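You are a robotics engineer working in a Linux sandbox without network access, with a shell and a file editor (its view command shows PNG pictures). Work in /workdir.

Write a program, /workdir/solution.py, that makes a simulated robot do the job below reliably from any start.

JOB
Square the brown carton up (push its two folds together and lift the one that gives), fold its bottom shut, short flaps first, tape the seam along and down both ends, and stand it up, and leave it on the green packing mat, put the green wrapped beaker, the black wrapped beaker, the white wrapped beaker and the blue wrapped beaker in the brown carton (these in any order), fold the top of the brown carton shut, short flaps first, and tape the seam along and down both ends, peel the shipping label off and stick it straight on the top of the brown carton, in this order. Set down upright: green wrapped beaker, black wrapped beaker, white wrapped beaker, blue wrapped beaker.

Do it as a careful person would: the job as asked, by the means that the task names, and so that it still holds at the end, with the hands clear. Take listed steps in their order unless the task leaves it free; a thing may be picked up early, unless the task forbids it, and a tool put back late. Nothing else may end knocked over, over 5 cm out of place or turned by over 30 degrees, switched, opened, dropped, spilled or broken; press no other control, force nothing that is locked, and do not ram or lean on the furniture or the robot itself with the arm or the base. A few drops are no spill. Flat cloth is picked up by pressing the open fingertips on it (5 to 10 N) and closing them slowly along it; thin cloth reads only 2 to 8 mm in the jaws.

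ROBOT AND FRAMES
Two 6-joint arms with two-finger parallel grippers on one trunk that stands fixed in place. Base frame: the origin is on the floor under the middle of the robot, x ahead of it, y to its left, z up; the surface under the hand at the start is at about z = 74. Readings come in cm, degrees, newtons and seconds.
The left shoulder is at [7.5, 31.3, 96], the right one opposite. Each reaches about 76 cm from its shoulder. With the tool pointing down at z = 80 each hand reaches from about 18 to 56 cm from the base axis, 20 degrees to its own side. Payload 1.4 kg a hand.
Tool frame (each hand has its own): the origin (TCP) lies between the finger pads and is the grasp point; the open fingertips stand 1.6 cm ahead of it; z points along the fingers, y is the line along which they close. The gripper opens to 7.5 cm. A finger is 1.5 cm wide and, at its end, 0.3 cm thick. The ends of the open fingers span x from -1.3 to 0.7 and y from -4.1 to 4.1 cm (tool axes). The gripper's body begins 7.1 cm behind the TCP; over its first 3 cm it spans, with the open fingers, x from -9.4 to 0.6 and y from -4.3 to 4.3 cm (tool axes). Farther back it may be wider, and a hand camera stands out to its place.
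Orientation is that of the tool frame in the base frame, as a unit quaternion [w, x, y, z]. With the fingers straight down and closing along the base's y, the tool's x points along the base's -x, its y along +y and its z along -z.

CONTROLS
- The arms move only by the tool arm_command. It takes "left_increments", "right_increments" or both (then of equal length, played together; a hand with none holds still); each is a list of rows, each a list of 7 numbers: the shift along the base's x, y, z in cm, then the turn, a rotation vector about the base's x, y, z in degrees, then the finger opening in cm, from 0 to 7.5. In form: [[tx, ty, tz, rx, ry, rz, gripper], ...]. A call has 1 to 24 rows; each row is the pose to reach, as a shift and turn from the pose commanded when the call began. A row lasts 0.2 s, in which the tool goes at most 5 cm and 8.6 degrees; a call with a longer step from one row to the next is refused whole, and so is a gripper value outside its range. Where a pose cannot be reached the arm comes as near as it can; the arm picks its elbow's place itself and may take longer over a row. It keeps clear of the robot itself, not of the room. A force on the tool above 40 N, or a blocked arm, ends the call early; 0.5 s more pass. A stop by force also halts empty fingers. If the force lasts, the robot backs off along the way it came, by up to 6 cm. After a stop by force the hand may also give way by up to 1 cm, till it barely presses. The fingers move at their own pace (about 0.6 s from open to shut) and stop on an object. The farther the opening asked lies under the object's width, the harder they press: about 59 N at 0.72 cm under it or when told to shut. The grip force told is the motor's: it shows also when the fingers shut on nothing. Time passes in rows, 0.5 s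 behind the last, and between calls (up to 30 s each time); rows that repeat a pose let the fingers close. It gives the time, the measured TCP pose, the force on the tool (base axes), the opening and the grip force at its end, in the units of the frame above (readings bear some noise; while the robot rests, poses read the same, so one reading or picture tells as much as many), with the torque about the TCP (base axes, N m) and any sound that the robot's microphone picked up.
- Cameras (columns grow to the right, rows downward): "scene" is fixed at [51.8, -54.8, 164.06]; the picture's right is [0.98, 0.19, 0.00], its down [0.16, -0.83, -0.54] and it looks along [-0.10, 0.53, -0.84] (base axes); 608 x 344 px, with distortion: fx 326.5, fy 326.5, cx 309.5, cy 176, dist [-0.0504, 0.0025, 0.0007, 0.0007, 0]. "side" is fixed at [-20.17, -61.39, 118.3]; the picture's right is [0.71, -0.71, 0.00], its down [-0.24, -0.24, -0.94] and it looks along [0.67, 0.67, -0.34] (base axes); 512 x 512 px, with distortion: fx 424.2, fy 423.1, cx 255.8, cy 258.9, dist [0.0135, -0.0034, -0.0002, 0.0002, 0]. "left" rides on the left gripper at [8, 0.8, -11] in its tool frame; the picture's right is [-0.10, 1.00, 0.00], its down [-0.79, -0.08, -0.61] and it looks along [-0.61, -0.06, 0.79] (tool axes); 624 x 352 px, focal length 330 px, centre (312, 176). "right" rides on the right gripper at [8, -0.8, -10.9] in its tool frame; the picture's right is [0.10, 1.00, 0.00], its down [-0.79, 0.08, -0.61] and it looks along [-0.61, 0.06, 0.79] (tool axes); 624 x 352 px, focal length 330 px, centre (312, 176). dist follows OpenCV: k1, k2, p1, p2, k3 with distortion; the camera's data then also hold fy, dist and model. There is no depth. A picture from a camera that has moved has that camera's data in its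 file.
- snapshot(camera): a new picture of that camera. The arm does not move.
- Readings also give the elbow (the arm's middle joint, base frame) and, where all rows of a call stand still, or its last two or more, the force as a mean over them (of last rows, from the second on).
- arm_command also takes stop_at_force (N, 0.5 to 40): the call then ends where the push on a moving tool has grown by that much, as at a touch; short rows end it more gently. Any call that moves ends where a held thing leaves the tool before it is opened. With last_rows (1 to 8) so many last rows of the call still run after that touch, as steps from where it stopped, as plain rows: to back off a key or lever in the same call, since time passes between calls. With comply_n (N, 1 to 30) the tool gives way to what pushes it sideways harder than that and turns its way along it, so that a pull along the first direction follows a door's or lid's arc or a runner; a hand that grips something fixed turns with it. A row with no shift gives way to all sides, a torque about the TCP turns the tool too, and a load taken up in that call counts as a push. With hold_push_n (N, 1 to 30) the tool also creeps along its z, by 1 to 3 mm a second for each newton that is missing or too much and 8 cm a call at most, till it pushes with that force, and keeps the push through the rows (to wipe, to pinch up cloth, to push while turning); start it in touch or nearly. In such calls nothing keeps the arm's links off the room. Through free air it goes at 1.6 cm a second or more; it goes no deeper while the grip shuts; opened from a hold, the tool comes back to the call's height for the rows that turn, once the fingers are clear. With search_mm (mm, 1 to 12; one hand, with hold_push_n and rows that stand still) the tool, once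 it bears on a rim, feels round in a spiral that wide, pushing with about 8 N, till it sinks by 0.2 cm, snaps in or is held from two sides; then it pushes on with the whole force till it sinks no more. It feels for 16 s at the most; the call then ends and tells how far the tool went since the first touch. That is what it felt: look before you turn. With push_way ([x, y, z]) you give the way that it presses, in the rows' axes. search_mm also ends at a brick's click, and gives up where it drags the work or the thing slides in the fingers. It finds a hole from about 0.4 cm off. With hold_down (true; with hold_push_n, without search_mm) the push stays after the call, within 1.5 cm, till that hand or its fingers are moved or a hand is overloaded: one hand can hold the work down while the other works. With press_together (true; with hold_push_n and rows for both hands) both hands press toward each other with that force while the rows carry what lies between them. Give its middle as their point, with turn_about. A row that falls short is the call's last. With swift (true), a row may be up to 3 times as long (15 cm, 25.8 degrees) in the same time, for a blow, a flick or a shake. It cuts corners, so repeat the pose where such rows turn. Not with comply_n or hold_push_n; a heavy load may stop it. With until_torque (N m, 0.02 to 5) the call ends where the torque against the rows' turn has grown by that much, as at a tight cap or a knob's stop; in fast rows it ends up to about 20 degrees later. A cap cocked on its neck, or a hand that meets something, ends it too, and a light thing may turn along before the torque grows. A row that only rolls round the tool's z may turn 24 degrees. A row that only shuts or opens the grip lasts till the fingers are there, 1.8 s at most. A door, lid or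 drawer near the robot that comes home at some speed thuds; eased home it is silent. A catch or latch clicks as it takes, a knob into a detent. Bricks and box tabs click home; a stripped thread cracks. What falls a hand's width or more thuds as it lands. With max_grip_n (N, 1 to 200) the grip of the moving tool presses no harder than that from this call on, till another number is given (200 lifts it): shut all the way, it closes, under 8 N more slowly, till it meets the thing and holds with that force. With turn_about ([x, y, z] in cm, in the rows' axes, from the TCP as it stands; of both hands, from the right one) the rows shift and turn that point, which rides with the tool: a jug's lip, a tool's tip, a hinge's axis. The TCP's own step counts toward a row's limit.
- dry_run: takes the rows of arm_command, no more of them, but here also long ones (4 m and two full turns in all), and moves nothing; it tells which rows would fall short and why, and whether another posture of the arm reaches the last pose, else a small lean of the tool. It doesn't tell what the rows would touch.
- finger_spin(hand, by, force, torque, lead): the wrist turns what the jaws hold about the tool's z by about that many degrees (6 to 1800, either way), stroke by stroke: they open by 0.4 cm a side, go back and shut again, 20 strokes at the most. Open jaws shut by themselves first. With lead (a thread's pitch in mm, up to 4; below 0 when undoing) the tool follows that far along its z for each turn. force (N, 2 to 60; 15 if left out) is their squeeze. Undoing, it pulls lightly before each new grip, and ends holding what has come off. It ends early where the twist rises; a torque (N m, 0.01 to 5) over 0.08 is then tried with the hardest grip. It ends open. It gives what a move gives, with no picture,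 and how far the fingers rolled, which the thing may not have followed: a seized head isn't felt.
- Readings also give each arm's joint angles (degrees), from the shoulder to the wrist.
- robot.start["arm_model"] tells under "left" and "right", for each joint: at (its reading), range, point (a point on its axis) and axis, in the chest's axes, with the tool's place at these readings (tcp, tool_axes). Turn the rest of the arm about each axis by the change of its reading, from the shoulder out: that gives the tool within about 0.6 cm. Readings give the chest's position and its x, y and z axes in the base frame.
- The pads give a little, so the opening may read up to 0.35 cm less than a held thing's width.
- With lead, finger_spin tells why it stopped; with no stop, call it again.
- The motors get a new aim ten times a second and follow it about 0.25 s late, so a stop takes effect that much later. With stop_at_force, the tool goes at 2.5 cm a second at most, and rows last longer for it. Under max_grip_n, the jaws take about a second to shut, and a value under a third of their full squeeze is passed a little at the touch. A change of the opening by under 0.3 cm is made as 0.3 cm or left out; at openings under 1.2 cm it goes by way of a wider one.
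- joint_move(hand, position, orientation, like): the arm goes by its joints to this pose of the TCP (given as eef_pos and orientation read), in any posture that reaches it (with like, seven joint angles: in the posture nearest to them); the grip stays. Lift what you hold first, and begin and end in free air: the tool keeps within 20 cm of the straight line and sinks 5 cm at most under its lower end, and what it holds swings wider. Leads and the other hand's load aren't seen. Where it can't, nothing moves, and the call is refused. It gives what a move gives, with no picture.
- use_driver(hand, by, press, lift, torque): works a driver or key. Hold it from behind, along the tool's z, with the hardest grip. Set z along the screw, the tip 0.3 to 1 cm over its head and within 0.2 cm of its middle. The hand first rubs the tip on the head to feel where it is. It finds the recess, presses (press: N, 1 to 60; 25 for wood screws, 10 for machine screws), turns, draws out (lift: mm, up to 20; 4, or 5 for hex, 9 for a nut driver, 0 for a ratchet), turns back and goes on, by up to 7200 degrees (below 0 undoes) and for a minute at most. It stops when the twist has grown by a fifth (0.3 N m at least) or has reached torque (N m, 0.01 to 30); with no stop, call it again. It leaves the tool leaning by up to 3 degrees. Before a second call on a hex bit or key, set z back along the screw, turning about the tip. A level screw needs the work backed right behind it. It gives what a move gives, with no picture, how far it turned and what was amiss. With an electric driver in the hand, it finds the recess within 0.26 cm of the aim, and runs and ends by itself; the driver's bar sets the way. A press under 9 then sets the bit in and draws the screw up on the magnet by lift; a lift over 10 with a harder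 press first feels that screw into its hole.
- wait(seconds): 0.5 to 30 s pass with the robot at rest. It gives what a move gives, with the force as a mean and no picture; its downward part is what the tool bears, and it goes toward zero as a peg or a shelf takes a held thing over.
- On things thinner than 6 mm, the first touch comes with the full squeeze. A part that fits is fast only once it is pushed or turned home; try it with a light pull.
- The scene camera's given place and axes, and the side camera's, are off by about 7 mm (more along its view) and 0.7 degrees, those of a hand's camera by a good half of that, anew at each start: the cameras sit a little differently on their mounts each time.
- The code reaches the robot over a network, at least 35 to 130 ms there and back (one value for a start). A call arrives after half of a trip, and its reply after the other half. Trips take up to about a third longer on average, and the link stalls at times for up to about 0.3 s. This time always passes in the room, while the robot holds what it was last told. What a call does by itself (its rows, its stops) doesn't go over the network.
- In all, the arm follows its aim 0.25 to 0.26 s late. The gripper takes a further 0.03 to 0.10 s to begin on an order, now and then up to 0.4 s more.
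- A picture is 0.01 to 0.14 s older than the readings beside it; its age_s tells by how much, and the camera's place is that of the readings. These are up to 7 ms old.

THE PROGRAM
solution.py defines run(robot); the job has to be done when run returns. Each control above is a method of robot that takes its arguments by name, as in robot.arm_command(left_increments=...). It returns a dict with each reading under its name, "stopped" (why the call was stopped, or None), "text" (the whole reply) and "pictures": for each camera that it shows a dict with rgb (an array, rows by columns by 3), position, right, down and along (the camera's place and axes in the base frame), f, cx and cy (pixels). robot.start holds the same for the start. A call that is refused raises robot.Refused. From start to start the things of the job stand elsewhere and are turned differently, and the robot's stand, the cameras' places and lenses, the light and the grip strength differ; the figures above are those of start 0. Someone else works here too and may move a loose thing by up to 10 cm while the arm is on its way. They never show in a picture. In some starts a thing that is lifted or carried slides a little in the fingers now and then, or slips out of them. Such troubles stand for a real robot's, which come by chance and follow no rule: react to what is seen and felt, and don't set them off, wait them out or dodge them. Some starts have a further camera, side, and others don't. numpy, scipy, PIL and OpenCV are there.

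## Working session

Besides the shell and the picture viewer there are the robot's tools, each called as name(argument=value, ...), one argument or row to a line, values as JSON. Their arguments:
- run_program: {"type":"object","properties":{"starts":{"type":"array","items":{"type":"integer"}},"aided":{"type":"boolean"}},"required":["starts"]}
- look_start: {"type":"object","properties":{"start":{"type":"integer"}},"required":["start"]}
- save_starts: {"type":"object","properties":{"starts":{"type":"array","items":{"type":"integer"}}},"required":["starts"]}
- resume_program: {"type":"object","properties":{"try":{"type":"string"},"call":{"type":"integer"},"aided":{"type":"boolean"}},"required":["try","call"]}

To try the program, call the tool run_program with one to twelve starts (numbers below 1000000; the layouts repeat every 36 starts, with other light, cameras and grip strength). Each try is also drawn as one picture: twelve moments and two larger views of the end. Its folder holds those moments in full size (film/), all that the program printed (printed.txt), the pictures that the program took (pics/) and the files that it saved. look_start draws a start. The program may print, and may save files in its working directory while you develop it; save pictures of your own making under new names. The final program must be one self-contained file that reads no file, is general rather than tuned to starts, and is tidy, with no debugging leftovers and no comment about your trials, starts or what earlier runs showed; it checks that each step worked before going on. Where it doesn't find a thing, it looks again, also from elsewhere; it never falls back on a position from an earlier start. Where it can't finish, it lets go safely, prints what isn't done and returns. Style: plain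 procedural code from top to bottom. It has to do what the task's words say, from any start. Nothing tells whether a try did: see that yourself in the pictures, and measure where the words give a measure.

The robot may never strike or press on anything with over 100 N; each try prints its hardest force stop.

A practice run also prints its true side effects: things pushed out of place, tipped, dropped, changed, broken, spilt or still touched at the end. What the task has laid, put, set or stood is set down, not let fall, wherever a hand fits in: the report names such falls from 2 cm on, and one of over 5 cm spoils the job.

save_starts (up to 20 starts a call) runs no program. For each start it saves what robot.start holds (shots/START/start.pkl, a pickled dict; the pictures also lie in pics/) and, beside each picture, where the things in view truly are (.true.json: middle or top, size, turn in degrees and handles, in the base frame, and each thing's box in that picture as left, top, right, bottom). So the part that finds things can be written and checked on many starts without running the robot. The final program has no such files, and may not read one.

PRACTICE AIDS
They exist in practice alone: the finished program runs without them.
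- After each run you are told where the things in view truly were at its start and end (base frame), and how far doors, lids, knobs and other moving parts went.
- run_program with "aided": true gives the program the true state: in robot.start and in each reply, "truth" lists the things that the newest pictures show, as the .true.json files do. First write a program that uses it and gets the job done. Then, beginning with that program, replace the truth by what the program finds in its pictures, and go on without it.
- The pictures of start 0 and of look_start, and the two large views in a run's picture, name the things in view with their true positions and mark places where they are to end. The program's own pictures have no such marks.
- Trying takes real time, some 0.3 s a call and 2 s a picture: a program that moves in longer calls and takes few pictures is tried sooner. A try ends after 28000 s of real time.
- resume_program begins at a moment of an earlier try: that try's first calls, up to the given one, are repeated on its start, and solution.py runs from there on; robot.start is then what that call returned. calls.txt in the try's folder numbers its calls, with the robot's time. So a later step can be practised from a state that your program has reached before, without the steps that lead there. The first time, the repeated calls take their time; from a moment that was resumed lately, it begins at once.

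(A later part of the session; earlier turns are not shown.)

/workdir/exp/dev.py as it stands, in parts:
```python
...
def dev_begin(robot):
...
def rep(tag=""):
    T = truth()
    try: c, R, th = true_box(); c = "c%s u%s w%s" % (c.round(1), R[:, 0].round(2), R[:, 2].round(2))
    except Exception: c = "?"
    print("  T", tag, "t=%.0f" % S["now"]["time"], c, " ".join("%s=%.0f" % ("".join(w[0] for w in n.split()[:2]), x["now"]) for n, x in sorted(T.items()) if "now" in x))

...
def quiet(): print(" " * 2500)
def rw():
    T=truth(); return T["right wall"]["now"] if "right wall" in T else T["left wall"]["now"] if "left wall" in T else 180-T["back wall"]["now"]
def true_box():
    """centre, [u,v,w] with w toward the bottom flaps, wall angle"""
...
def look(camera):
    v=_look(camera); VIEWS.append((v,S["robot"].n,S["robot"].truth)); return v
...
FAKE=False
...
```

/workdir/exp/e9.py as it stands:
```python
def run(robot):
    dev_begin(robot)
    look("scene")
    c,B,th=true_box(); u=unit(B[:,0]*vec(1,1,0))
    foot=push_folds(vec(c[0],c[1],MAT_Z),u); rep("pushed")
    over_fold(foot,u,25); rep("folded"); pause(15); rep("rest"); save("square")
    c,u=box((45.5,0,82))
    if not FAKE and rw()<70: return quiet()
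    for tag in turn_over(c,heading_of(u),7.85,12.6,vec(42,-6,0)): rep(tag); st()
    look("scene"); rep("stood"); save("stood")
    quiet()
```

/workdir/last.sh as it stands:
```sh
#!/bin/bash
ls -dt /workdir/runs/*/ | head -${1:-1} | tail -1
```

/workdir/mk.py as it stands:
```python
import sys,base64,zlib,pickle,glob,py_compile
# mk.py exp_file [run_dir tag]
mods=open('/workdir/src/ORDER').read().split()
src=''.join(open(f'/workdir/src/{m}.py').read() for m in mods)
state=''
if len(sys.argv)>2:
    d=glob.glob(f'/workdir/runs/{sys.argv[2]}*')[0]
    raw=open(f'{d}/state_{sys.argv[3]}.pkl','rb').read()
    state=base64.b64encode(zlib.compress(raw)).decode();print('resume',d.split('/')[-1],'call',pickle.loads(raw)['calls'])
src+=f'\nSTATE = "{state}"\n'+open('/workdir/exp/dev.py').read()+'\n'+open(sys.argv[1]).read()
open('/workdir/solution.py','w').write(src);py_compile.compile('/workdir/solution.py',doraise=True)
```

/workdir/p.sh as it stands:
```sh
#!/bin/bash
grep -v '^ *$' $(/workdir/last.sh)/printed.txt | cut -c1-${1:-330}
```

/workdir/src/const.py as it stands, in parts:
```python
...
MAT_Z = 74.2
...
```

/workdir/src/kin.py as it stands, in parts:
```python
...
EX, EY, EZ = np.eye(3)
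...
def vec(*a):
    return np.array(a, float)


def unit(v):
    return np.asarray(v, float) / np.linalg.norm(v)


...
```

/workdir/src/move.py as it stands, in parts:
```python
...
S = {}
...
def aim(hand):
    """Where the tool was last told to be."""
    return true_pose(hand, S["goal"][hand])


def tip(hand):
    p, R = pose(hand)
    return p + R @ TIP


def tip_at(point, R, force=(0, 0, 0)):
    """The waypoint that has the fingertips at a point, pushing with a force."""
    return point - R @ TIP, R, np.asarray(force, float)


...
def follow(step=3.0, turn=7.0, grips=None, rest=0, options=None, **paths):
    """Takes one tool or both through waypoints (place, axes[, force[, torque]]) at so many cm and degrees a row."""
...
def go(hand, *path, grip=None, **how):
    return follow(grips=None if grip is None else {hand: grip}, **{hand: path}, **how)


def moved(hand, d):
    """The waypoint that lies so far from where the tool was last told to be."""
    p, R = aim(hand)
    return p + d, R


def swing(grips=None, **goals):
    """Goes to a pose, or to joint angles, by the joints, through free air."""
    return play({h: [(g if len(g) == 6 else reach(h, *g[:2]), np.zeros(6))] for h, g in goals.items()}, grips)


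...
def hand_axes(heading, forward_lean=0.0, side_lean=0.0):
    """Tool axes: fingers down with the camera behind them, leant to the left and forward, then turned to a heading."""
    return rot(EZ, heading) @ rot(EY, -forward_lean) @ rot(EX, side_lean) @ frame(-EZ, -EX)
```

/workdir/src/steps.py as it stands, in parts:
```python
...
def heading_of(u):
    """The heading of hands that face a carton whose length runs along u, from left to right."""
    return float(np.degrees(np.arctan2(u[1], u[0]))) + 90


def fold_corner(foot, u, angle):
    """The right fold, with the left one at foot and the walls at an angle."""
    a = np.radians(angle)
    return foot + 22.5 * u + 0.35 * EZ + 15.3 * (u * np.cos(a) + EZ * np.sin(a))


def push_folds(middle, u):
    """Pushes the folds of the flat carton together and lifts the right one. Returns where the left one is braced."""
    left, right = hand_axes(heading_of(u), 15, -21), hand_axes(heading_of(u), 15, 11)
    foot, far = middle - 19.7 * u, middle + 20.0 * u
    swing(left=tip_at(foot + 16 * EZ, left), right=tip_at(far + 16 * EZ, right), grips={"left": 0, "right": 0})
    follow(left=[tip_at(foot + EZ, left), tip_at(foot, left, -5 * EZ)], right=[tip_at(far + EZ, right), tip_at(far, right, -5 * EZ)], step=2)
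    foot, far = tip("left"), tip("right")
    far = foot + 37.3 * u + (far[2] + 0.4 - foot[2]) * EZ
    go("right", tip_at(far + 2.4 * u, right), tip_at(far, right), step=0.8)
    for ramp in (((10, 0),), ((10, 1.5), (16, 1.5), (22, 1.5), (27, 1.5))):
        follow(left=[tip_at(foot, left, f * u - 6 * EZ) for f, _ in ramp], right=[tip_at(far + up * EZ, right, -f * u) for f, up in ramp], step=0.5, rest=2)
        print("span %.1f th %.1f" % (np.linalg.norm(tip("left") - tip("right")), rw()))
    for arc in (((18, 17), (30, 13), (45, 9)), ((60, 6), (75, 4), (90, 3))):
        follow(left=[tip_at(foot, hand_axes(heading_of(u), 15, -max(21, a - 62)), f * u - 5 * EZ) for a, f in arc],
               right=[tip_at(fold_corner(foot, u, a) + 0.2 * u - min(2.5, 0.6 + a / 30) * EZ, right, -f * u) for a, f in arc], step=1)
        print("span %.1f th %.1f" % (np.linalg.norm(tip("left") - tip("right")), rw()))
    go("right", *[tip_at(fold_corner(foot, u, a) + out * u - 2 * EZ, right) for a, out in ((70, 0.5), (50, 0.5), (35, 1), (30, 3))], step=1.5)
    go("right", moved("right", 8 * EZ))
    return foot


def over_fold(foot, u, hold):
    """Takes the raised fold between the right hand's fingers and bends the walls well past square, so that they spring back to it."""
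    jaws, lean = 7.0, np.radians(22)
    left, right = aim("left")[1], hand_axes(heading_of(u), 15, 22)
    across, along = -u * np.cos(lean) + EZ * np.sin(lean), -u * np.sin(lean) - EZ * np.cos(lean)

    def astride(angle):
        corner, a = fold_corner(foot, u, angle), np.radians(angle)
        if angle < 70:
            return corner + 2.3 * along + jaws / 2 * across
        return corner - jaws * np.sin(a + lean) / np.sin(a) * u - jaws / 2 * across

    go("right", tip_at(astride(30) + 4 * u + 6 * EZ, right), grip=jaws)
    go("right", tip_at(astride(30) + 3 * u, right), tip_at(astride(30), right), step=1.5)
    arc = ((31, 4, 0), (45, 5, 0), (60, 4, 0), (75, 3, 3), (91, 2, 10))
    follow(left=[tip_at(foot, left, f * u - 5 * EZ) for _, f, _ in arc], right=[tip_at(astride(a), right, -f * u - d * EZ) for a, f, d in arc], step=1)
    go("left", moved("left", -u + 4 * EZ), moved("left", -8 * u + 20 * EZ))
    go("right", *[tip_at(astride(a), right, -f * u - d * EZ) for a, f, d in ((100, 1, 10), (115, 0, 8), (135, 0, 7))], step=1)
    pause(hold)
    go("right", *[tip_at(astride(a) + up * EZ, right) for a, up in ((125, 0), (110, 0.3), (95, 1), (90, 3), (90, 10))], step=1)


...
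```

View /workdir/runs/029_start1/film.png

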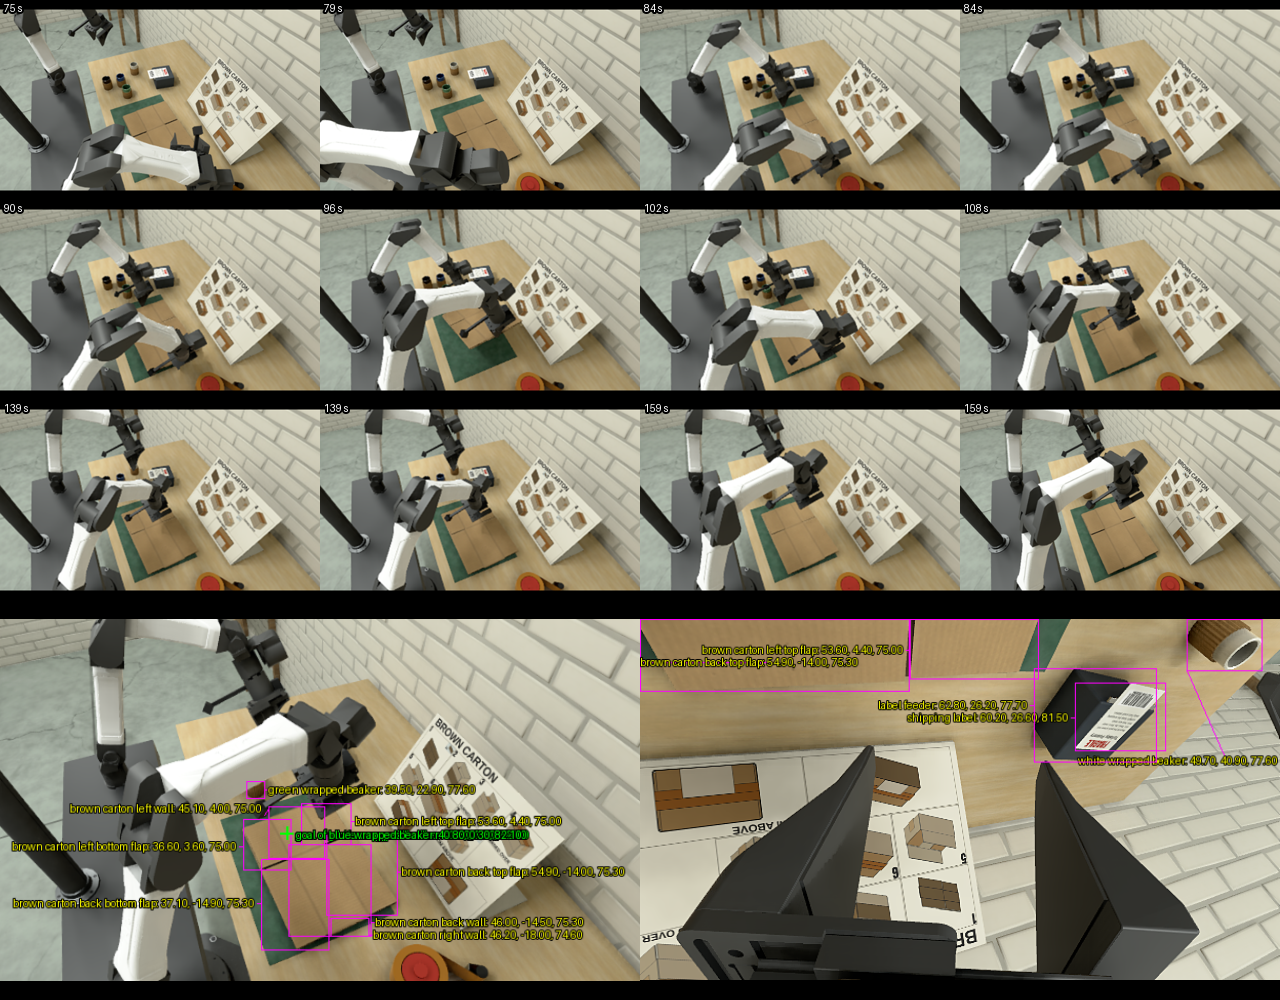

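```bash
cd /workdir && cat exp/e10.py; cat > exp/e11.py <<'E'
def trial(L,Rl,hover,lift,forces=(10,14,18,22,26,30)):
    look("scene")
    c,B,th0=true_box(); u=unit(B[:,0]*vec(1,1,0)); middle=vec(c[0],c[1],MAT_Z)
    left, right = hand_axes(heading_of(u), 15, -L), hand_axes(heading_of(u), 15, Rl)
    foot, far = middle - 19.2 * u, middle + 21.0 * u
    if L!=S.get("L"): pass
    follow(left=[tip_at(foot+3*EZ,left),tip_at(foot + EZ, left), tip_at(foot, left, -5 * EZ)], right=[tip_at(far+3*EZ,right),tip_at(far + EZ, right), tip_at(far, right, -5 * EZ)], step=2)
    foot, far = tip("left"), tip("right")
    far = foot + 37.3 * u + (far[2] + hover - foot[2]) * EZ
    go("right", tip_at(far + 2.4 * u, right), tip_at(far, right), step=0.8)
    follow(left=[tip_at(foot, left, 10 * u - 6 * EZ)], right=[tip_at(far, right, -10 * u)], step=0.5, rest=2)
    out="L%d R%d h%.1f th0 %.1f z%.1f:"%(L,Rl,hover,th0,tip("right")[2]-MAT_Z)
    for f in forces:
        follow(left=[tip_at(foot, left, f * u - 6 * EZ)], right=[tip_at(far + lift * EZ, right, -f * u)], step=0.5, rest=3)
        if FAKE: break
        c,B,th=true_box()
        out+=" %d:%.1f/%.1f"%(f,th,c[2]+B[2,0]*18.5-MAT_Z)
        if th>th0+1.5: break
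    print(out,"tipz %.1f"%(tip("right")[2]-MAT_Z))
    follow(left=[tip_at(foot, left, 5 * u - 6 * EZ),tip_at(foot,left),tip_at(foot+3*EZ,left)], right=[tip_at(far, right, -5 * u),tip_at(far+1.5*u,right),tip_at(far+3*u+3*EZ,right)], step=1)
    S["k"]=S.get("k",0)+1
    if not FAKE and c[1]>-4.5 and False: pass
def run(robot):
    dev_begin(robot)
    look("scene")
    c,B,th=true_box(); u=unit(B[:,0]*vec(1,1,0)); m=vec(c[0],c[1],MAT_Z)
    swing(left=tip_at(m-19.7*u+16*EZ,hand_axes(heading_of(u),15,-21)),right=tip_at(m+21*u+16*EZ,hand_axes(heading_of(u),15,11)),grips={"left":0,"right":0})
    for a in ((21,11,0.4,1.5),(21,11,0.1,1.5),(21,18,0.2,1.5),(21,25,0.2,1.5),(28,11,0.2,1.5),(28,18,0.2,1.5),(28,25,0.2,1.5),(15,18,0.2,1.5),(15,25,0.2,1.5),(21,11,0.4,1.5)):
        trial(*a)
    quiet()
E
python3 mk.py exp/e11.py 008 cal && python3 fake.py
```

```text
def run(robot):
    dev_begin(robot)
    look("scene")
    first=True
    for ll,rl,lift in [(21,8,1.5),(21,14,1.5),(21,22,1.5),(21,0,1.5),(14,8,1.5),(6,8,1.5),(32,8,1.5),(21,8,0),(21,8,4),(6,22,1.5),(14,14,1.5),(21,8,1.5)]:
        T=truth(); c=T["brown carton"]; u=rot(EZ,c["yaw"])@EX; middle=vec(*c["centre"][:2],MAT_Z)+7.5*u
        left, right = hand_axes(heading_of(u), 15, -ll), hand_axes(heading_of(u), 15, rl)
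        foot, far = middle - 18.9 * u, middle + 18.9 * u
        if first: swing(left=tip_at(foot - 1.5 * u + 16 * EZ, left), right=tip_at(far + 1.5 * u + 16 * EZ, right), grips={"left": 0, "right": 0}); first=False
        follow(left=[tip_at(foot - 1.2 * u + EZ, left), tip_at(foot - 0.8 * u + 0.1 * EZ, left), tip_at(foot, left, -2 * EZ)],
           right=[tip_at(far + 1.2 * u + EZ, right), tip_at(far + 0.8 * u + 0.1 * EZ, right), tip_at(far, right)], step=2)
        print("L%d R%d up%.1f th%.1f"%(ll,rl,lift,rw()),end=" ")
        for F,up in [(10,0),(10,lift),(14,lift),(18,lift),(22,lift),(26,lift),(30,lift)]:
            follow(left=[tip_at(foot, left, F * u - 6 * EZ)], right=[tip_at(far+up*EZ, right, -F * u)],step=0.7,rest=2)
            T=truth(); z=T.get("back wall",T.get("back top flap",{"centre":[0,0,0]}))["centre"][2]
            print("[%d %.1f z%.1f r%.1f]"%(F,rw(),z-75.3,tip("right")[2]-74.2),end="")
            if rw()>3.5: break
        print()
        follow(left=[tip_at(foot, left, 6 * u - 4 * EZ),tip_at(foot, left, -2*EZ)], right=[tip_at(far, right, -6 * u),tip_at(far, right)],step=0.7)
        follow(left=[moved("left",-1.2*u+2*EZ)],right=[moved("right",1.5*u+2*EZ)])
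    quiet()
resume 008_start1 call 52
fake ok
```

resume_program(
  try="008_start1",
  call=52,
  aided=true,
)

```text
start 1: the program ran to its end; ended at 273 s after 111 calls; force stops 0; side effects: none; picture: runs/030_start1/film.png
truly, at the start (base frame, cm): brown carton middle [45.6, -1.2, 74.4], turned -87.0 degrees; green packing mat top [42.5, -5.0, 74.2], turned -90.0 degrees; green wrapped beaker middle [39.5, 22.9, 77.6], turned 113.0 degrees; brown carton inside top [41.1, -1.4, 82.0], turned -87.0 degrees; black wrapped beaker middle [30.7, 34.4, 77.6], turned -84.0 degrees; white wrapped beaker middle [49.7, 40.9, 77.6], turned -169.0 degrees; blue wrapped beaker middle [38.9, 33.4, 77.6], turned 131.0 degrees; shipping label middle [60.2, 26.6, 81.5], turned -99.0 degrees; brown carton left bottom flap middle [37.0, 2.0, 75.0], turned to 0.0 degrees (shut 90.0, open 0.0); brown carton front bottom flap middle [36.7, -1.6, 74.4], turned to 0.0 degrees (shut 90.0, open 0.0); brown carton left wall middle [45.4, 2.3, 75.0], turned to 2.0 degrees (shut 90.0, open 0.0); brown carton back bottom flap middle [37.4, -16.5, 75.3], turned to 0.0 degrees (shut 90.0, open 0.0); brown carton back wall middle [46.3, -16.1, 75.3], turned to 178.0 degrees (shut 90.0, open 0.0); brown carton left top flap middle [53.9, 2.7, 75.0], turned to 0.0 degrees (shut 90.0, open 0.0); brown carton front top flap middle [54.5, -0.8, 74.4], turned to 0.0 degrees (shut 90.0, open 0.0); brown carton right wall middle [46.5, -19.7, 74.6], turned to 2.0 degrees (shut 90.0, open 0.0)
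truly, at the end (base frame, cm): brown carton middle [36.4, 22.3, 74.4], turned -79.0 degrees; green packing mat top [42.5, -5.0, 74.2], turned -90.0 degrees; green wrapped beaker middle [34.9, 36.4, 77.6], turned 111.0 degrees; brown carton inside top [32.1, 21.4, 82.0], turned -79.0 degrees; black wrapped beaker middle [29.6, 36.0, 77.6], turned -64.0 degrees; white wrapped beaker middle [49.7, 40.9, 77.6], turned -169.0 degrees; blue wrapped beaker middle [40.0, 37.8, 77.6], turned 99.0 degrees; shipping label middle [60.2, 26.6, 81.5], turned -99.0 degrees; brown carton left wall middle [35.8, 25.7, 75.0], turned to 2.0 degrees (shut 90.0, open 0.0); brown carton left top flap middle [44.1, 27.3, 75.0], turned to 0.2 degrees (shut 90.0, open 0.0); brown carton left bottom flap middle [27.4, 24.1, 75.0], turned to 0.2 degrees (shut 90.0, open 0.0); brown carton front top flap middle [45.2, 23.9, 74.4], turned to 0.2 degrees (shut 90.0, open 0.0); brown carton right wall middle [39.9, 4.1, 74.6], turned to 2.0 degrees (shut 90.0, open 0.0); brown carton front bottom flap middle [27.7, 20.6, 74.4], turned to 0.1 degrees (shut 90.0, open 0.0); brown carton right bottom flap middle [31.6, 2.5, 74.6], turned to 0.1 degrees (shut 90.0, open 0.0); brown carton right top flap middle [48.3, 5.7, 74.6], turned to 0.0 degrees (shut 90.0, open 0.0)
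truly, parts that move: brown carton left bottom flap turns from 90 (shut) to 0 (open) degrees: 0 at the start, 0 to 0.2 on the way, 0.2 at the end; brown carton front bottom flap turns from 90 (shut) to 0 (open) degrees: 0 at the start, 0 to 0.2 on the way, 0.1 at the end; brown carton left wall turns from 90 (shut) to 0 (open) degrees: 2 at the start, 2 to 7.2 on the way, 2 at the end; brown carton back bottom flap turns from 90 (shut) to 0 (open) degrees: 0 at the start, 0 to 0.1 on the way, 0.1 at the end; brown carton back wall turns from 90 (shut) to 0 (open) degrees: 178 at the start, 172.8 to 178 on the way, 178 at the end; brown carton left top flap turns from 90 (shut) to 0 (open) degrees: 0 at the start, 0 to 0.2 on the way, 0.2 at the end; brown carton front top flap turns from 90 (shut) to 0 (open) degrees: 0 at the start, 0 to 0.2 on the way, 0.2 at the end; brown carton right wall turns from 90 (shut) to 0 (open) degrees: 2 at the start, 2 to 7.2 on the way, 2 at the end
```

```bash
cd /workdir; ./p.sh
```

```text
L21 R11 h0.4 th0 2.0 z-0.6: 10:2.0/1.9 14:2.0/2.1 18:2.0/2.3 22:2.0/2.3 26:2.0/2.3 30:2.0/2.3 tipz 1.2
L21 R11 h0.1 th0 2.0 z-0.8: 10:2.0/1.5 14:2.0/1.7 18:2.0/1.9 22:2.0/2.0 26:2.0/2.1 30:2.0/2.2 tipz 1.0
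L21 R18 h0.2 th0 2.0 z-0.7: 10:2.0/1.9 14:2.0/2.2 18:2.0/2.3 22:2.0/2.3 26:2.0/2.2 30:2.0/2.2 tipz 1.0
L21 R25 h0.2 th0 2.0 z-0.7: 10:2.0/0.6 14:2.0/1.7 18:2.0/1.7 22:2.0/2.1 26:2.0/2.2 30:2.0/2.3 tipz 1.1
L28 R11 h0.2 th0 2.0 z-0.8: 10:2.0/1.8 14:2.0/2.1 18:2.0/1.8 22:2.0/1.7 26:2.0/1.8 30:7.2/1.3 tipz 0.9
L28 R18 h0.2 th0 2.0 z-0.5: 10:2.0/1.8 14:2.0/1.9 18:2.0/1.7 22:2.0/1.7 26:6.6/1.2 tipz 0.6
L28 R25 h0.2 th0 2.0 z-0.6: 10:2.0/1.9 14:2.0/2.1 18:2.0/2.1 22:2.0/1.9 26:2.0/2.2 30:2.0/0.6 tipz 5.1
L15 R18 h0.2 th0 2.0 z1.3: 10:2.0/0.6 14:2.0/0.6 18:2.0/0.6 22:2.0/0.6 26:2.0/0.6 30:2.0/0.6 tipz 6.8
L15 R25 h0.2 th0 2.0 z1.4: 10:2.0/0.6 14:2.0/0.6 18:2.0/0.6 22:2.0/0.6 26:2.0/0.6 30:2.0/0.6 tipz 7.3
L21 R11 h0.4 th0 2.0 z1.4: 10:2.0/0.6 14:2.0/0.6 18:2.0/0.6 22:2.0/0.6 26:2.0/0.6 30:2.0/0.6 tipz 7.0
```

```bash
cd /workdir && for r in 027 028; do echo $r; grep -v '^ *$' runs/${r}_start1/printed.txt | cut -c1-260; done; ls runs/028_start1 runs/027_start1
```

```text
027
  T pushed t=100 c[ 45.9 -12.3  74.8] u[ 0.1  -0.99 -0.  ] w[-0.99 -0.1   0.  ] fb=0 ft=0 lb=0 lt=0 lw=2 rb=-0 rw=2
  T folded t=143 c[ 45.8 -12.3  74.8] u[ 0.1  -0.99 -0.  ] w[-0.99 -0.1  -0.  ] bb=0 bt=0 bw=178 lb=0 lt=0 lw=2 rb=-0 rw=2
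  T rest t=158 c[ 45.8 -12.3  74.8] u[ 0.1  -0.99 -0.  ] w[-0.99 -0.1  -0.  ] bb=0 bt=0 bw=178 lb=0 lt=0 lw=2 rb=-0 rw=2
SAVED square call 72
   #74 stopped in row 8 (left hand): the force on the tool passed its limit at 73 N (the readings are from after the stop); the commanded pose is now the measured one
   #75 stopped in row 4 (left hand): the force on the tool passed its limit at 54 N (the readings are from after the stop); the commanded pose is now the measured one
  T held t=164 c[ 45.8 -12.2  74.8] u[ 0.1  -0.99 -0.  ] w[-0.99 -0.1   0.  ] bb=0 bw=178 lb=0 lt=0 lw=2 rb=-0 rt=-0 rw=2
  S  l p[43.2 3.2 80.5] e[0.0 0.0 0.0] F[0.1 0.3 1.3] w0.0 | r p[46.3 -27.7 79.0] e[0.0 0.0 0.0] F[-1.1 -0.8 1.6] w0.0
Traceback (most recent call last):
  File "solution.py", line 740, in run
    for tag in turn_over(c,u,7.85,12.6,vec(43,-6,0),rot(EZ,-72)@EX): rep(tag); st()
               ~~~~~~~~~^^^^^^^^^^^^^^^^^^^^^^^^^^^^^^^^^^^^^^^^^^^
  File "solution.py", line 638, in turn_over
    run(*path, step=1.5, turn=4)
    ~~~^^^^^^^^^^^^^^^^^^^^^^^^^
  File "solution.py", line 625, in run
    return follow(**{h: [x[h] for x in holds] for h in SIDE}, **how)
  File "solution.py", line 262, in follow
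    tracks[h].append((reach(h, p0 + (p1 - p0) * t, from_rotvec(spins[h] * t) @ R0), push0 + (push1 - push0) * t))
                      ~~~~~^^^^^^^^^^^^^^^^^^^^^^^^^^^^^^^^^^^^^^^^^^^^^^^^^^^^^^^
  File "solution.py", line 194, in reach
    raise Failed("a pose is out of the %s arm's reach" % hand)
<run_path>.Failed: a pose is out of the right arm's reach
028
L21 R8 up1.5 th2.0 [10 2.0 z0.0 r0.0][10 2.0 z0.9 r1.4][14 5.7 z1.3 r1.6]
L21 R14 up1.5 th2.0 [10 2.0 z0.0 r0.1][10 2.0 z0.8 r1.2][14 3.5 z1.0 r1.4][18 7.1 z1.3 r1.4]
L21 R22 up1.5 th2.0 [10 2.0 z0.0 r0.1][10 2.0 z0.0 r2.4][14 2.0 z-0.1 r3.1][18 2.0 z0.0 r3.7][22 2.0 z0.0 r4.4][26 2.0 z0.0 r5.1][30 2.0 z0.0 r5.9]
L21 R0 up1.5 th2.0 [10 2.0 z-0.1 r0.2][10 2.0 z0.6 r1.3][14 2.0 z0.7 r1.3][18 2.0 z0.7 r1.4][22 2.0 z0.6 r1.2][26 2.0 z0.6 r1.2][30 5.6 z0.9 r1.3]
L14 R8 up1.5 th2.0 [10 2.0 z0.0 r0.0][10 2.0 z0.8 r1.1][14 2.0 z0.8 r1.2][18 6.3 z1.1 r1.2]
L6 R8 up1.5 th2.0 [10 2.0 z0.0 r0.3][10 2.0 z0.6 r1.1][14 2.0 z0.6 r1.3][18 2.0 z0.5 r1.0][22 2.1 z0.5 r1.1]   #101 stopped in row 4 (left hand): the arm was blocked (hand on something outside); the commanded pose is now the measured one
[26 2.0 z0.0 r1.0][30 2.0 z0.0 r3.6]
L32 R8 up1.5 th2.0 [10 2.0 z-0.1 r0.5][10 2.0 z0.0 r1.2][14 2.0 z0.0 r1.2][18 2.0 z0.0 r1.7][22 2.0 z0.0 r2.0][26 2.0 z0.0 r2.4][30 2.0 z0.0 r2.7]
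L21 R8 up0.0 th2.0 [10 2.0 z0.0 r0.5][10 2.0 z0.0 r0.5][14 2.0 z-0.2 r0.4][18 2.0 z-0.1 r0.5][22 2.0 z0.0 r0.7][26 2.0 z0.0 r0.8][30 2.0 z0.0 r1.2]
Traceback (most recent call last):
  File "solution.py", line 742, in run
    follow(left=[tip_at(foot - 1.2 * u + EZ, left), tip_at(foot - 0.8 * u + 0.1 * EZ, left), tip_at(foot, left, -2 * EZ)],
    ~~~~~~^^^^^^^^^^^^^^^^^^^^^^^^^^^^^^^^^^^^^^^^^^^^^^^^^^^^^^^^^^^^^^^^^^^^^^^^^^^^^^^^^^^^^^^^^^^^^^^^^^^^^^^^^^^^^^^^
  File "solution.py", line 262, in follow
    tracks[h].append((reach(h, p0 + (p1 - p0) * t, from_rotvec(spins[h] * t) @ R0), push0 + (push1 - push0) * t))
                      ~~~~~^^^^^^^^^^^^^^^^^^^^^^^^^^^^^^^^^^^^^^^^^^^^^^^^^^^^^^^
  File "solution.py", line 194, in reach
    raise Failed("a pose is out of the %s arm's reach" % hand)
<run_path>.Failed: a pose is out of the right arm's reach
runs/027_start1:
calls.txt
film
film.png
pics
printed.txt
solution.py
state_square.pkl

runs/028_start1:
calls.txt
film
film.png
pics
printed.txt
solution.py
```

```bash
cd /workdir && cat > exp/e11.py <<'E'
def trial(L,Rl,hover,lh,lift=1.5,down=6,forces=(10,14,18,22,26)):
    u,foot,far=S["u"],S["foot"],S["far"]
    left, right = hand_axes(heading_of(u), 15, -L), hand_axes(heading_of(u), 15, Rl)
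    far=far+hover*EZ
    follow(left=[tip_at(foot+1.5*EZ,left),tip_at(foot+lh*EZ, left, (0 if lh else -4) * EZ)], right=[tip_at(far+3*u+2*EZ,right),tip_at(far + 2.4*u, right)], step=1)
    go("right", tip_at(far, right), step=0.8)
    follow(left=[tip_at(foot+lh*EZ, left, 10 * u - (0 if lh else down) * EZ)], right=[tip_at(far, right, -10 * u)], step=0.5, rest=2)
    out="L%d R%d h%.1f lh%.1f d%d zl%.1f zr%.1f:"%(L,Rl,hover,lh,down,tip("left")[2]-foot[2],tip("right")[2]-S["far"][2])
    for f in forces:
        follow(left=[tip_at(foot, left, f * u - down * EZ)], right=[tip_at(far + lift * EZ, right, -f * u)], step=0.5, rest=3)
        if FAKE: break
        c,B,th=true_box()
        out+=" %d:%.1f/%.1f"%(f,th,c[2]+B[2,0]*18.5-MAT_Z)
        if th>3.5: break
    print(out,"zl%.1f zr%.1f"%(tip("left")[2]-foot[2],tip("right")[2]-S["far"][2]))
    follow(left=[tip_at(foot, left, 5 * u - 6 * EZ),tip_at(foot,left),tip_at(foot-0.3*u+1.5*EZ,left)], right=[tip_at(far, right, -5 * u),tip_at(far+1.5*u,right),tip_at(far+3*u+2*EZ,right)], step=1)
def run(robot):
    dev_begin(robot)
    look("scene")
    c,B,th=true_box(); u=unit(B[:,0]*vec(1,1,0)); m=vec(c[0],c[1],MAT_Z)
    left,right=hand_axes(heading_of(u),15,-21),hand_axes(heading_of(u),15,11)
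    foot,far=m-19.7*u,m+21*u
    swing(left=tip_at(foot+16*EZ,left),right=tip_at(far+16*EZ,right),grips={"left":0,"right":0})
    follow(left=[tip_at(foot + EZ, left)], right=[tip_at(far + EZ, right)], step=2)
    for f in (0,2,4,6):
        follow(left=[tip_at(foot, left,-f*EZ)], right=[tip_at(far, right,-f*EZ)], step=1,rest=2)
        print("touch",f,tip("left")[2]-MAT_Z,tip("right")[2]-MAT_Z,S["now"]["left_ft_force"],S["now"]["right_ft_force"])
    foot,far=tip("left"),tip("right")
    S["u"],S["foot"],S["far"]=u,foot,foot+37.3*u+(far[2]-foot[2])*EZ
    for a in ((21,11,0.4,0),(21,11,0.8,0),(21,11,1.1,0),(21,11,0.4,0.6),(21,11,0.8,0.6),(21,11,1.1,0.6),(21,11,0.4,0.6,1.5,10),(21,11,1.4,0),(21,11,1.4,0.6)):
        trial(*a)
    quiet()
E
python3 mk.py exp/e11.py 008 cal && python3 fake.py
```

```text
resume 008_start1 call 52
fake ok
```

resume_program(
  try="008_start1",
  call=52,
  aided=true,
)

```text
start 1: the program ran to its end; ended at 226 s after 84 calls; force stops 0; side effects: carton left bottom is still touched; picture: runs/031_start1/film.png
truly, at the start (base frame, cm): brown carton middle [45.6, -1.2, 74.4], turned -87.0 degrees; green packing mat top [42.5, -5.0, 74.2], turned -90.0 degrees; green wrapped beaker middle [39.5, 22.9, 77.6], turned 113.0 degrees; brown carton inside top [41.1, -1.4, 82.0], turned -87.0 degrees; black wrapped beaker middle [30.7, 34.4, 77.6], turned -84.0 degrees; white wrapped beaker middle [49.7, 40.9, 77.6], turned -169.0 degrees; blue wrapped beaker middle [38.9, 33.4, 77.6], turned 131.0 degrees; shipping label middle [60.2, 26.6, 81.5], turned -99.0 degrees; brown carton left bottom flap middle [37.0, 2.0, 75.0], turned to 0.0 degrees (shut 90.0, open 0.0); brown carton front bottom flap middle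 [36.7, -1.6, 74.4], turned to 0.0 degrees (shut 90.0, open 0.0); brown carton left wall middle [45.4, 2.3, 75.0], turned to 2.0 degrees (shut 90.0, open 0.0); brown carton back bottom flap middle [37.4, -16.5, 75.3], turned to 0.0 degrees (shut 90.0, open 0.0); brown carton back wall middle [46.3, -16.1, 75.3], turned to 178.0 degrees (shut 90.0, open 0.0); brown carton left top flap middle [53.9, 2.7, 75.0], turned to 0.0 degrees (shut 90.0, open 0.0); brown carton front top flap middle [54.5, -0.8, 74.4], turned to 0.0 degrees (shut 90.0, open 0.0); brown carton right wall middle [46.5, -19.7, 74.6], turned to 2.0 degrees (shut 90.0, open 0.0)
truly, at the end (base frame, cm): brown carton middle [50.0, 11.2, 74.4], turned -101.0 degrees; green packing mat top [42.5, -5.0, 74.2], turned -90.0 degrees; green wrapped beaker middle [40.5, 26.7, 77.6], turned 130.0 degrees; brown carton inside top [45.7, 12.1, 82.0], turned -101.0 degrees; black wrapped beaker middle [30.7, 34.4, 77.6], turned -84.0 degrees; white wrapped beaker middle [49.7, 40.9, 77.6], turned -169.0 degrees; blue wrapped beaker middle [38.9, 33.4, 77.6], turned 131.0 degrees; shipping label middle [60.2, 26.6, 81.5], turned -99.0 degrees; brown carton front bottom flap middle [41.3, 12.9, 74.4], turned to 0.0 degrees (shut 90.0, open 0.0); brown carton left bottom flap middle [42.4, 16.3, 75.0], turned to 0.4 degrees (shut 90.0, open 0.0); brown carton left wall middle [50.7, 14.6, 75.0], turned to 2.0 degrees (shut 90.0, open 0.0); brown carton front top flap middle [58.8, 9.5, 74.4], turned to 0.0 degrees (shut 90.0, open 0.0); red tape gun middle [50.5, -42.4, 76.9], turned 5.0 degrees; brown carton left top flap middle [59.1, 13.0, 75.0], turned to 0.0 degrees (shut 90.0, open 0.0); brown carton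 back bottom flap middle [38.4, -1.8, 75.3], turned to 0.5 degrees (shut 90.0, open 0.0); brown carton back wall middle [47.2, -3.5, 75.3], turned to 178.0 degrees (shut 90.0, open 0.0)
truly, parts that move: brown carton left bottom flap turns from 90 (shut) to 0 (open) degrees: 0 at the start, 0 to 0.4 on the way, 0.4 at the end; brown carton front bottom flap turns from 90 (shut) to 0 (open) degrees: 0 at the start, 0 to 0 on the way, 0 at the end; brown carton left wall turns from 90 (shut) to 0 (open) degrees: 2 at the start, 2 to 8.4 on the way, 2 at the end; brown carton back bottom flap turns from 90 (shut) to 0 (open) degrees: 0 at the start, 0 to 0.5 on the way, 0.5 at the end; brown carton back wall turns from 90 (shut) to 0 (open) degrees: 178 at the start, 171.6 to 178 on the way, 178 at the end; brown carton left top flap turns from 90 (shut) to 0 (open) degrees: 0 at the start, 0 to 0 on the way, 0 at the end; brown carton front top flap turns from 90 (shut) to 0 (open) degrees: 0 at the start, 0 to 0 on the way, 0 at the end; brown carton right wall turns from 90 (shut) to 0 (open) degrees: 2 at the start, 2 to 8.4 on the way, 2 at the end
```

```bash
cd /workdir && ./p.sh
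```

```text
touch 0 0.1527202374178529 -0.08447566810106366 [0.8, 0.2, 2.7] [0.4, 0.8, 1.2]
touch 2 0.06889694585980521 -0.6137158765721864 [-1.8, 1.1, 6.0] [-2.0, 0.0, 0.1]
touch 4 0.06605780524634497 -0.8706506007064974 [0.5, 0.5, 7.2] [-0.8, -0.3, 2.4]
touch 6 -0.01330416916371746 -0.8410177319134959 [-1.3, -0.2, 7.3] [-1.3, -1.2, 4.7]
L21 R11 h0.4 lh0.0 d6 zl0.2 zr0.1: 10:2.0/2.2 14:2.0/2.3 18:2.0/2.4 22:2.0/2.4 26:2.0/2.4 zl0.4 zr2.0
L21 R11 h0.8 lh0.0 d6 zl0.2 zr0.7: 10:2.0/2.1 14:2.0/2.3 18:2.0/2.3 22:8.4/1.5 zl0.4 zr2.5
L21 R11 h1.1 lh0.0 d6 zl0.2 zr0.9: 10:2.0/1.9 14:4.9/1.7 zl0.3 zr2.6
L21 R11 h0.4 lh0.6 d6 zl2.6 zr0.9: 10:2.0/0.6 14:2.0/0.6 18:2.0/0.6 22:2.0/0.6 26:2.0/0.6 zl3.5 zr4.9
L21 R11 h0.8 lh0.6 d6 zl2.7 zr1.3: 10:2.0/0.6 14:2.0/0.6 18:2.0/0.6 22:2.0/0.6 26:2.0/0.6 zl3.7 zr5.3
L21 R11 h1.1 lh0.6 d6 zl2.6 zr1.7: 10:2.0/0.6 14:2.0/0.6 18:2.0/0.6 22:2.0/0.6 26:2.0/0.6 zl3.7 zr5.7
L21 R11 h0.4 lh0.6 d10 zl2.8 zr1.0: 10:2.0/0.6 14:2.0/0.6 18:2.0/0.6 22:2.0/0.6 26:2.0/0.6 zl2.6 zr4.8
L21 R11 h1.4 lh0.0 d6 zl1.3 zr1.8: 10:2.0/0.6 14:2.0/0.6 18:2.0/0.6 22:2.0/0.6 26:2.0/0.6 zl3.6 zr5.9
L21 R11 h1.4 lh0.6 d6 zl2.8 zr2.0: 10:2.0/0.6 14:2.0/0.6 18:2.0/0.6 22:2.0/0.6 26:2.0/0.6 zl3.7 zr5.9
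```

```bash
cd /workdir && python3 - <<'E'
s=open('exp/e11.py').read()
i=s.index("    for a in ((21");j=s.index("        trial(*a)")
s=s[:i]+"    for a in ((21,2,0.4,0),(28,2,0.4,0),(21,-6,0.4,0),(28,-6,0.4,0),(25,5,0.4,0),(14,2,0.4,0),(28,6,0.9,0),(25,6,0.9,0),(21,2,0.9,0),(34,2,0.4,0)):\n"+s[j:]
open('exp/e11.py','w').write(s)
E
python3 mk.py exp/e11.py 008 cal && python3 fake.py
```

```text
resume 008_start1 call 52
fake ok
```

resume_program(
  try="008_start1",
  call=52,
  aided=true,
)

```text
start 1: the program ran to its end; ended at 241 s after 92 calls; force stops 0; side effects: none; picture: runs/032_start1/film.png
truly, at the start (base frame, cm): brown carton middle [45.6, -1.2, 74.4], turned -87.0 degrees; green packing mat top [42.5, -5.0, 74.2], turned -90.0 degrees; green wrapped beaker middle [39.5, 22.9, 77.6], turned 113.0 degrees; brown carton inside top [41.1, -1.4, 82.0], turned -87.0 degrees; black wrapped beaker middle [30.7, 34.4, 77.6], turned -84.0 degrees; white wrapped beaker middle [49.7, 40.9, 77.6], turned -169.0 degrees; blue wrapped beaker middle [38.9, 33.4, 77.6], turned 131.0 degrees; shipping label middle [60.2, 26.6, 81.5], turned -99.0 degrees; brown carton left bottom flap middle [37.0, 2.0, 75.0], turned to 0.0 degrees (shut 90.0, open 0.0); brown carton front bottom flap middle [36.7, -1.6, 74.4], turned to 0.0 degrees (shut 90.0, open 0.0); brown carton left wall middle [45.4, 2.3, 75.0], turned to 2.0 degrees (shut 90.0, open 0.0); brown carton back bottom flap middle [37.4, -16.5, 75.3], turned to 0.0 degrees (shut 90.0, open 0.0); brown carton back wall middle [46.3, -16.1, 75.3], turned to 178.0 degrees (shut 90.0, open 0.0); brown carton left top flap middle [53.9, 2.7, 75.0], turned to 0.0 degrees (shut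 90.0, open 0.0); brown carton front top flap middle [54.5, -0.8, 74.4], turned to 0.0 degrees (shut 90.0, open 0.0); brown carton right wall middle [46.5, -19.7, 74.6], turned to 2.0 degrees (shut 90.0, open 0.0)
truly, at the end (base frame, cm): brown carton middle [54.7, 8.3, 74.4], turned -110.0 degrees; green packing mat top [42.5, -5.0, 74.2], turned -90.0 degrees; green wrapped beaker middle [39.5, 22.9, 77.6], turned 113.0 degrees; brown carton inside top [50.5, 9.8, 82.1], turned -110.0 degrees; black wrapped beaker middle [30.7, 34.4, 77.6], turned -84.0 degrees; white wrapped beaker middle [49.7, 40.9, 77.6], turned -169.0 degrees; blue wrapped beaker middle [38.9, 33.4, 77.6], turned 131.0 degrees; shipping label middle [60.2, 26.6, 81.5], turned -99.0 degrees; brown carton front bottom flap middle [46.3, 11.3, 74.4], turned to -0.0 degrees (shut 90.0, open 0.0); brown carton left bottom flap middle [47.8, 14.5, 75.0], turned to 0.4 degrees (shut 90.0, open 0.0); brown carton left wall middle [55.8, 11.6, 75.0], turned to 2.0 degrees (shut 90.0, open 0.0); red tape gun middle [50.5, -42.4, 76.9], turned 5.0 degrees; brown carton back bottom flap middle [41.3, -2.8, 75.3], turned to 0.0 degrees (shut 90.0, open 0.0); brown carton back wall middle [49.6, -5.8, 75.3], turned to 178.0 degrees (shut 90.0, open 0.0); brown carton right bottom flap middle [40.4, -6.3, 74.6], turned to -0.0 degrees (shut 90.0, open 0.0); brown carton left top flap middle [63.8, 8.8, 75.0], turned to 0.0 degrees (shut 90.0, open 0.0)
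truly, parts that move: brown carton left bottom flap turns from 90 (shut) to 0 (open) degrees: 0 at the start, 0 to 0.4 on the way, 0.4 at the end; brown carton front bottom flap turns from 90 (shut) to 0 (open) degrees: 0 at the start, 0 to 0 on the way, -0 at the end; brown carton left wall turns from 90 (shut) to 0 (open) degrees: 2 at the start, 2 to 8.9 on the way, 2 at the end; brown carton back bottom flap turns from 90 (shut) to 0 (open) degrees: 0 at the start, 0 to 0 on the way, 0 at the end; brown carton back wall turns from 90 (shut) to 0 (open) degrees: 178 at the start, 171.1 to 178 on the way, 178 at the end; brown carton left top flap turns from 90 (shut) to 0 (open) degrees: 0 at the start, 0 to 0 on the way, 0 at the end; brown carton front top flap turns from 90 (shut) to 0 (open) degrees: 0 at the start, 0 to 0.2 on the way, 0.2 at the end; brown carton right wall turns from 90 (shut) to 0 (open) degrees: 2 at the start, 2 to 8.9 on the way, 2 at the end
```

```bash
cd /workdir && ./p.sh
```

```text
touch 0 0.15792825062914062 -0.12155316747292488 [0.7, 0.3, 2.9] [0.0, 0.8, 1.2]
touch 2 0.1172658890109517 -0.6153451181226046 [-0.7, 0.8, 4.6] [0.3, -0.5, 0.7]
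touch 4 0.0245850643654677 -0.8776966761160594 [0.1, -0.7, 6.9] [-0.4, 0.8, 2.0]
touch 6 0.03268809099891712 -0.8534696258908809 [-1.6, 0.8, 8.8] [-0.2, -0.3, 5.3]
L21 R2 h0.4 lh0.0 d6 zl0.1 zr0.2: 10:2.0/2.0 14:2.0/2.3 18:8.4/1.5 zl0.2 zr2.0
L28 R2 h0.4 lh0.0 d6 zl0.1 zr0.1: 10:2.0/2.0 14:2.0/2.2 18:8.9/1.5 zl0.3 zr2.0
L21 R-6 h0.4 lh0.0 d6 zl0.1 zr0.4: 10:2.0/1.7 14:2.0/1.8 18:2.0/1.9 22:7.9/1.4 zl0.3 zr1.9
L28 R-6 h0.4 lh0.0 d6 zl0.7 zr0.5: 10:2.0/1.7 14:2.0/2.1 18:2.0/0.6 22:2.0/0.6 26:2.0/0.6 zl3.7 zr3.4
L25 R5 h0.4 lh0.0 d6 zl1.0 zr0.6: 10:2.0/0.6 14:2.0/0.6 18:2.0/0.6 22:2.0/0.6 26:2.0/0.6 zl3.6 zr4.6
L14 R2 h0.4 lh0.0 d6 zl1.1 zr0.6: 10:2.0/0.6 14:2.0/0.6 18:2.0/0.6 22:2.0/0.6 26:2.0/0.6 zl3.5 zr4.5
L28 R6 h0.9 lh0.0 d6 zl1.0 zr1.2: 10:2.0/0.6 14:2.0/0.6 18:2.0/0.6 22:2.0/0.6 26:2.0/0.6 zl3.3 zr5.1
L25 R6 h0.9 lh0.0 d6 zl1.1 zr1.2: 10:2.0/0.6 14:2.0/0.6 18:2.0/0.6 22:2.0/0.6 26:2.0/0.6 zl3.4 zr5.1
L21 R2 h0.9 lh0.0 d6 zl1.1 zr1.2: 10:2.0/0.6 14:2.0/0.6 18:2.0/0.6 22:2.0/0.6 26:2.0/0.6 zl3.5 zr4.6
L34 R2 h0.4 lh0.0 d6 zl1.2 zr0.8: 10:2.0/0.6 14:2.0/0.6 18:2.0/0.6 22:2.0/0.6 26:2.0/0.6 zl3.3 zr4.3
```

```bash
cd /workdir
python3 - <<'E'
s=open('src/steps.py').read()
i=s.index('def push_folds');j=s.index('def over_fold')
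s=s[:i]+'''def push_folds(middle, u, lean=3.0, force=24.0):
    """Pushes the folds of the flat carton together and lifts the right one. Returns where the left one is braced, or None if it did not give.

    The right fingers overhang the fold, so that they bear on the upper layer alone."""
    heading = heading_of(u)
    left, right = hand_axes(heading, 15, -22), hand_axes(heading, 15, lean)
    foot, far = middle - 20.0 * u, middle + 21.0 * u
    swing(left=tip_at(foot + 16 * EZ, left), right=tip_at(far + 16 * EZ, right), grips={"left": 0, "right": 0})
    follow(left=[tip_at(foot + EZ, left), tip_at(foot, left, -5 * EZ)], right=[tip_at(far + EZ, right), tip_at(far, right, -5 * EZ)], step=2, rest=1)
    foot, far = tip("left"), tip("right")
    far = foot + 37.3 * u + (far[2] + 0.55 - foot[2]) * EZ
    go("right", tip_at(far + 3.5 * u + 0.3 * EZ, right), tip_at(far + 2.5 * u, right), tip_at(far, right), step=0.8)
    ramp = ((10, 0), (10, 1.5), (force, 1.5), (force, 1.5), (force, 1.5), (force, 3))
    follow(left=[tip_at(foot, left, f * u - 6 * EZ) for f, _ in ramp], right=[tip_at(far + up * EZ, right, -f * u) for f, up in ramp], step=0.5)

    def bend(*arc):
        follow(left=[tip_at(foot, hand_axes(heading, 15, -max(22, a - 62)), f * u - 5 * EZ) for a, f in arc],
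               right=[tip_at(fold_corner(foot, u, a) + 0.2 * u - min(2.5, 0.6 + a / 30) * EZ, hand_axes(heading, 15, min(11, lean + (a - 10) / 4)), -f * u) for a, f in arc], step=1)

    bend((20, 18), (30, 13), (45, 9))
    span = np.linalg.norm(tip("left") - tip("right"))
    print("span %.1f th %.1f" % (span, rw()))
    if not 32 < span < 35.6:
        follow(left=[tip_at(foot, left, 6 * u - 5 * EZ), tip_at(foot, left)], right=[tip_at(far + 0.3 * EZ, right, -6 * u), tip_at(far + 0.5 * u + 0.3 * EZ, right)], step=1)
        follow(left=[moved("left", 10 * EZ)], right=[moved("right", 2 * u + 10 * EZ)])
        return None
    bend((60, 6), (75, 4), (90, 3))
    go("right", *[tip_at(fold_corner(foot, u, a) + out * u - 2 * EZ, aim("right")[1]) for a, out in ((70, 0.5), (50, 0.5), (35, 1), (30, 3))], step=1.5)
    go("right", moved("right", 8 * EZ))
    return foot


'''+s[j:]
open('src/steps.py','w').write(s)
s=open('exp/e9.py').read()
s=s.replace('''rep("pushed")''','''rep("pushed")
    if foot is None:
        if not FAKE: return quiet()
        foot=vec(c[0],c[1],MAT_Z)-20*u''')
open('exp/e9.py','w').write(s)
E
python3 mk.py exp/e9.py 008 cal && python3 fake.py
```

```text
resume 008_start1 call 52
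fake ok
```

resume_program(
  try="008_start1",
  call=52,
  aided=true,
)

```text
start 1: the program ran to its end; ended at 176 s after 26 calls; force stops 0; side effects: none; picture: runs/033_start1/film.png
truly, at the start (base frame, cm): brown carton middle [45.6, -1.2, 74.4], turned -87.0 degrees; green packing mat top [42.5, -5.0, 74.2], turned -90.0 degrees; green wrapped beaker middle [39.5, 22.9, 77.6], turned 113.0 degrees; brown carton inside top [41.1, -1.4, 82.0], turned -87.0 degrees; black wrapped beaker middle [30.7, 34.4, 77.6], turned -84.0 degrees; white wrapped beaker middle [49.7, 40.9, 77.6], turned -169.0 degrees; blue wrapped beaker middle [38.9, 33.4, 77.6], turned 131.0 degrees; shipping label middle [60.2, 26.6, 81.5], turned -99.0 degrees; brown carton left bottom flap middle [37.0, 2.0, 75.0], turned to 0.0 degrees (shut 90.0, open 0.0); brown carton front bottom flap middle [36.7, -1.6, 74.4], turned to 0.0 degrees (shut 90.0, open 0.0); brown carton left wall middle [45.4, 2.3, 75.0], turned to 2.0 degrees (shut 90.0, open 0.0); brown carton back bottom flap middle [37.4, -16.5, 75.3], turned to 0.0 degrees (shut 90.0, open 0.0); brown carton back wall middle [46.3, -16.1, 75.3], turned to 178.0 degrees (shut 90.0, open 0.0); brown carton left top flap middle [53.9, 2.7, 75.0], turned to 0.0 degrees (shut 90.0, open 0.0); brown carton front top flap middle [54.5, -0.8, 74.4], turned to 0.0 degrees (shut 90.0, open 0.0); brown carton right wall middle [46.5, -19.7, 74.6], turned to 2.0 degrees (shut 90.0, open 0.0)
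truly, at the end (base frame, cm): brown carton middle [35.6, -5.9, 86.8], turned -91.0 degrees; green packing mat top [42.5, -5.0, 74.2], turned -90.0 degrees; green wrapped beaker middle [39.5, 22.9, 77.6], turned 113.0 degrees; brown carton inside top [43.3, -6.1, 91.3], turned -91.0 degrees; black wrapped beaker middle [30.7, 34.4, 77.6], turned -84.0 degrees; white wrapped beaker middle [49.7, 40.9, 77.6], turned -169.0 degrees; blue wrapped beaker middle [38.9, 33.4, 77.6], turned 131.0 degrees; shipping label middle [60.2, 26.6, 81.5], turned -99.0 degrees; brown carton left bottom flap middle [43.6, 5.3, 95.3], turned to -0.0 degrees (shut 90.0, open 0.0); brown carton right bottom flap middle [43.0, -17.0, 95.3], turned to -0.0 degrees (shut 90.0, open 0.0); brown carton left wall middle [43.6, 5.3, 86.8], turned to 91.5 degrees (shut 90.0, open 0.0); brown carton right wall middle [43.0, -17.0, 86.8], turned to 91.5 degrees (shut 90.0, open 0.0); brown carton front bottom flap middle [35.6, -5.9, 95.7], turned to 0.1 degrees (shut 90.0, open 0.0); brown carton back bottom flap middle [51.0, -5.9, 95.7], turned to -0.0 degrees (shut 90.0, open 0.0); brown carton left top flap middle [43.6, 5.3, 78.4], turned to -0.0 degrees (shut 90.0, open 0.0); brown carton right top flap middle [43.0, -17.0, 78.4], turned to -0.0 degrees (shut 90.0, open 0.0)
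truly, parts that move: brown carton left bottom flap turns from 90 (shut) to 0 (open) degrees: 0 at the start, 0 to 0 on the way, -0 at the end; brown carton front bottom flap turns from 90 (shut) to 0 (open) degrees: 0 at the start, 0 to 0.1 on the way, 0.1 at the end; brown carton left wall turns from 90 (shut) to 0 (open) degrees: 2 at the start, 2 to 94.2 on the way, 91.5 at the end; brown carton back bottom flap turns from 90 (shut) to 0 (open) degrees: 0 at the start, 0 to 0 on the way, -0 at the end; brown carton back wall turns from 90 (shut) to 0 (open) degrees: 178 at the start, 45 to 178 on the way, 88.5 at the end; brown carton left top flap turns from 90 (shut) to 0 (open) degrees: 0 at the start, 0 to 0 on the way, -0 at the end; brown carton front top flap turns from 90 (shut) to 0 (open) degrees: 0 at the start, 0 to 0 on the way, 0 at the end; brown carton right wall turns from 90 (shut) to 0 (open) degrees: 2 at the start, 2 to 135 on the way, 91.5 at the end
```

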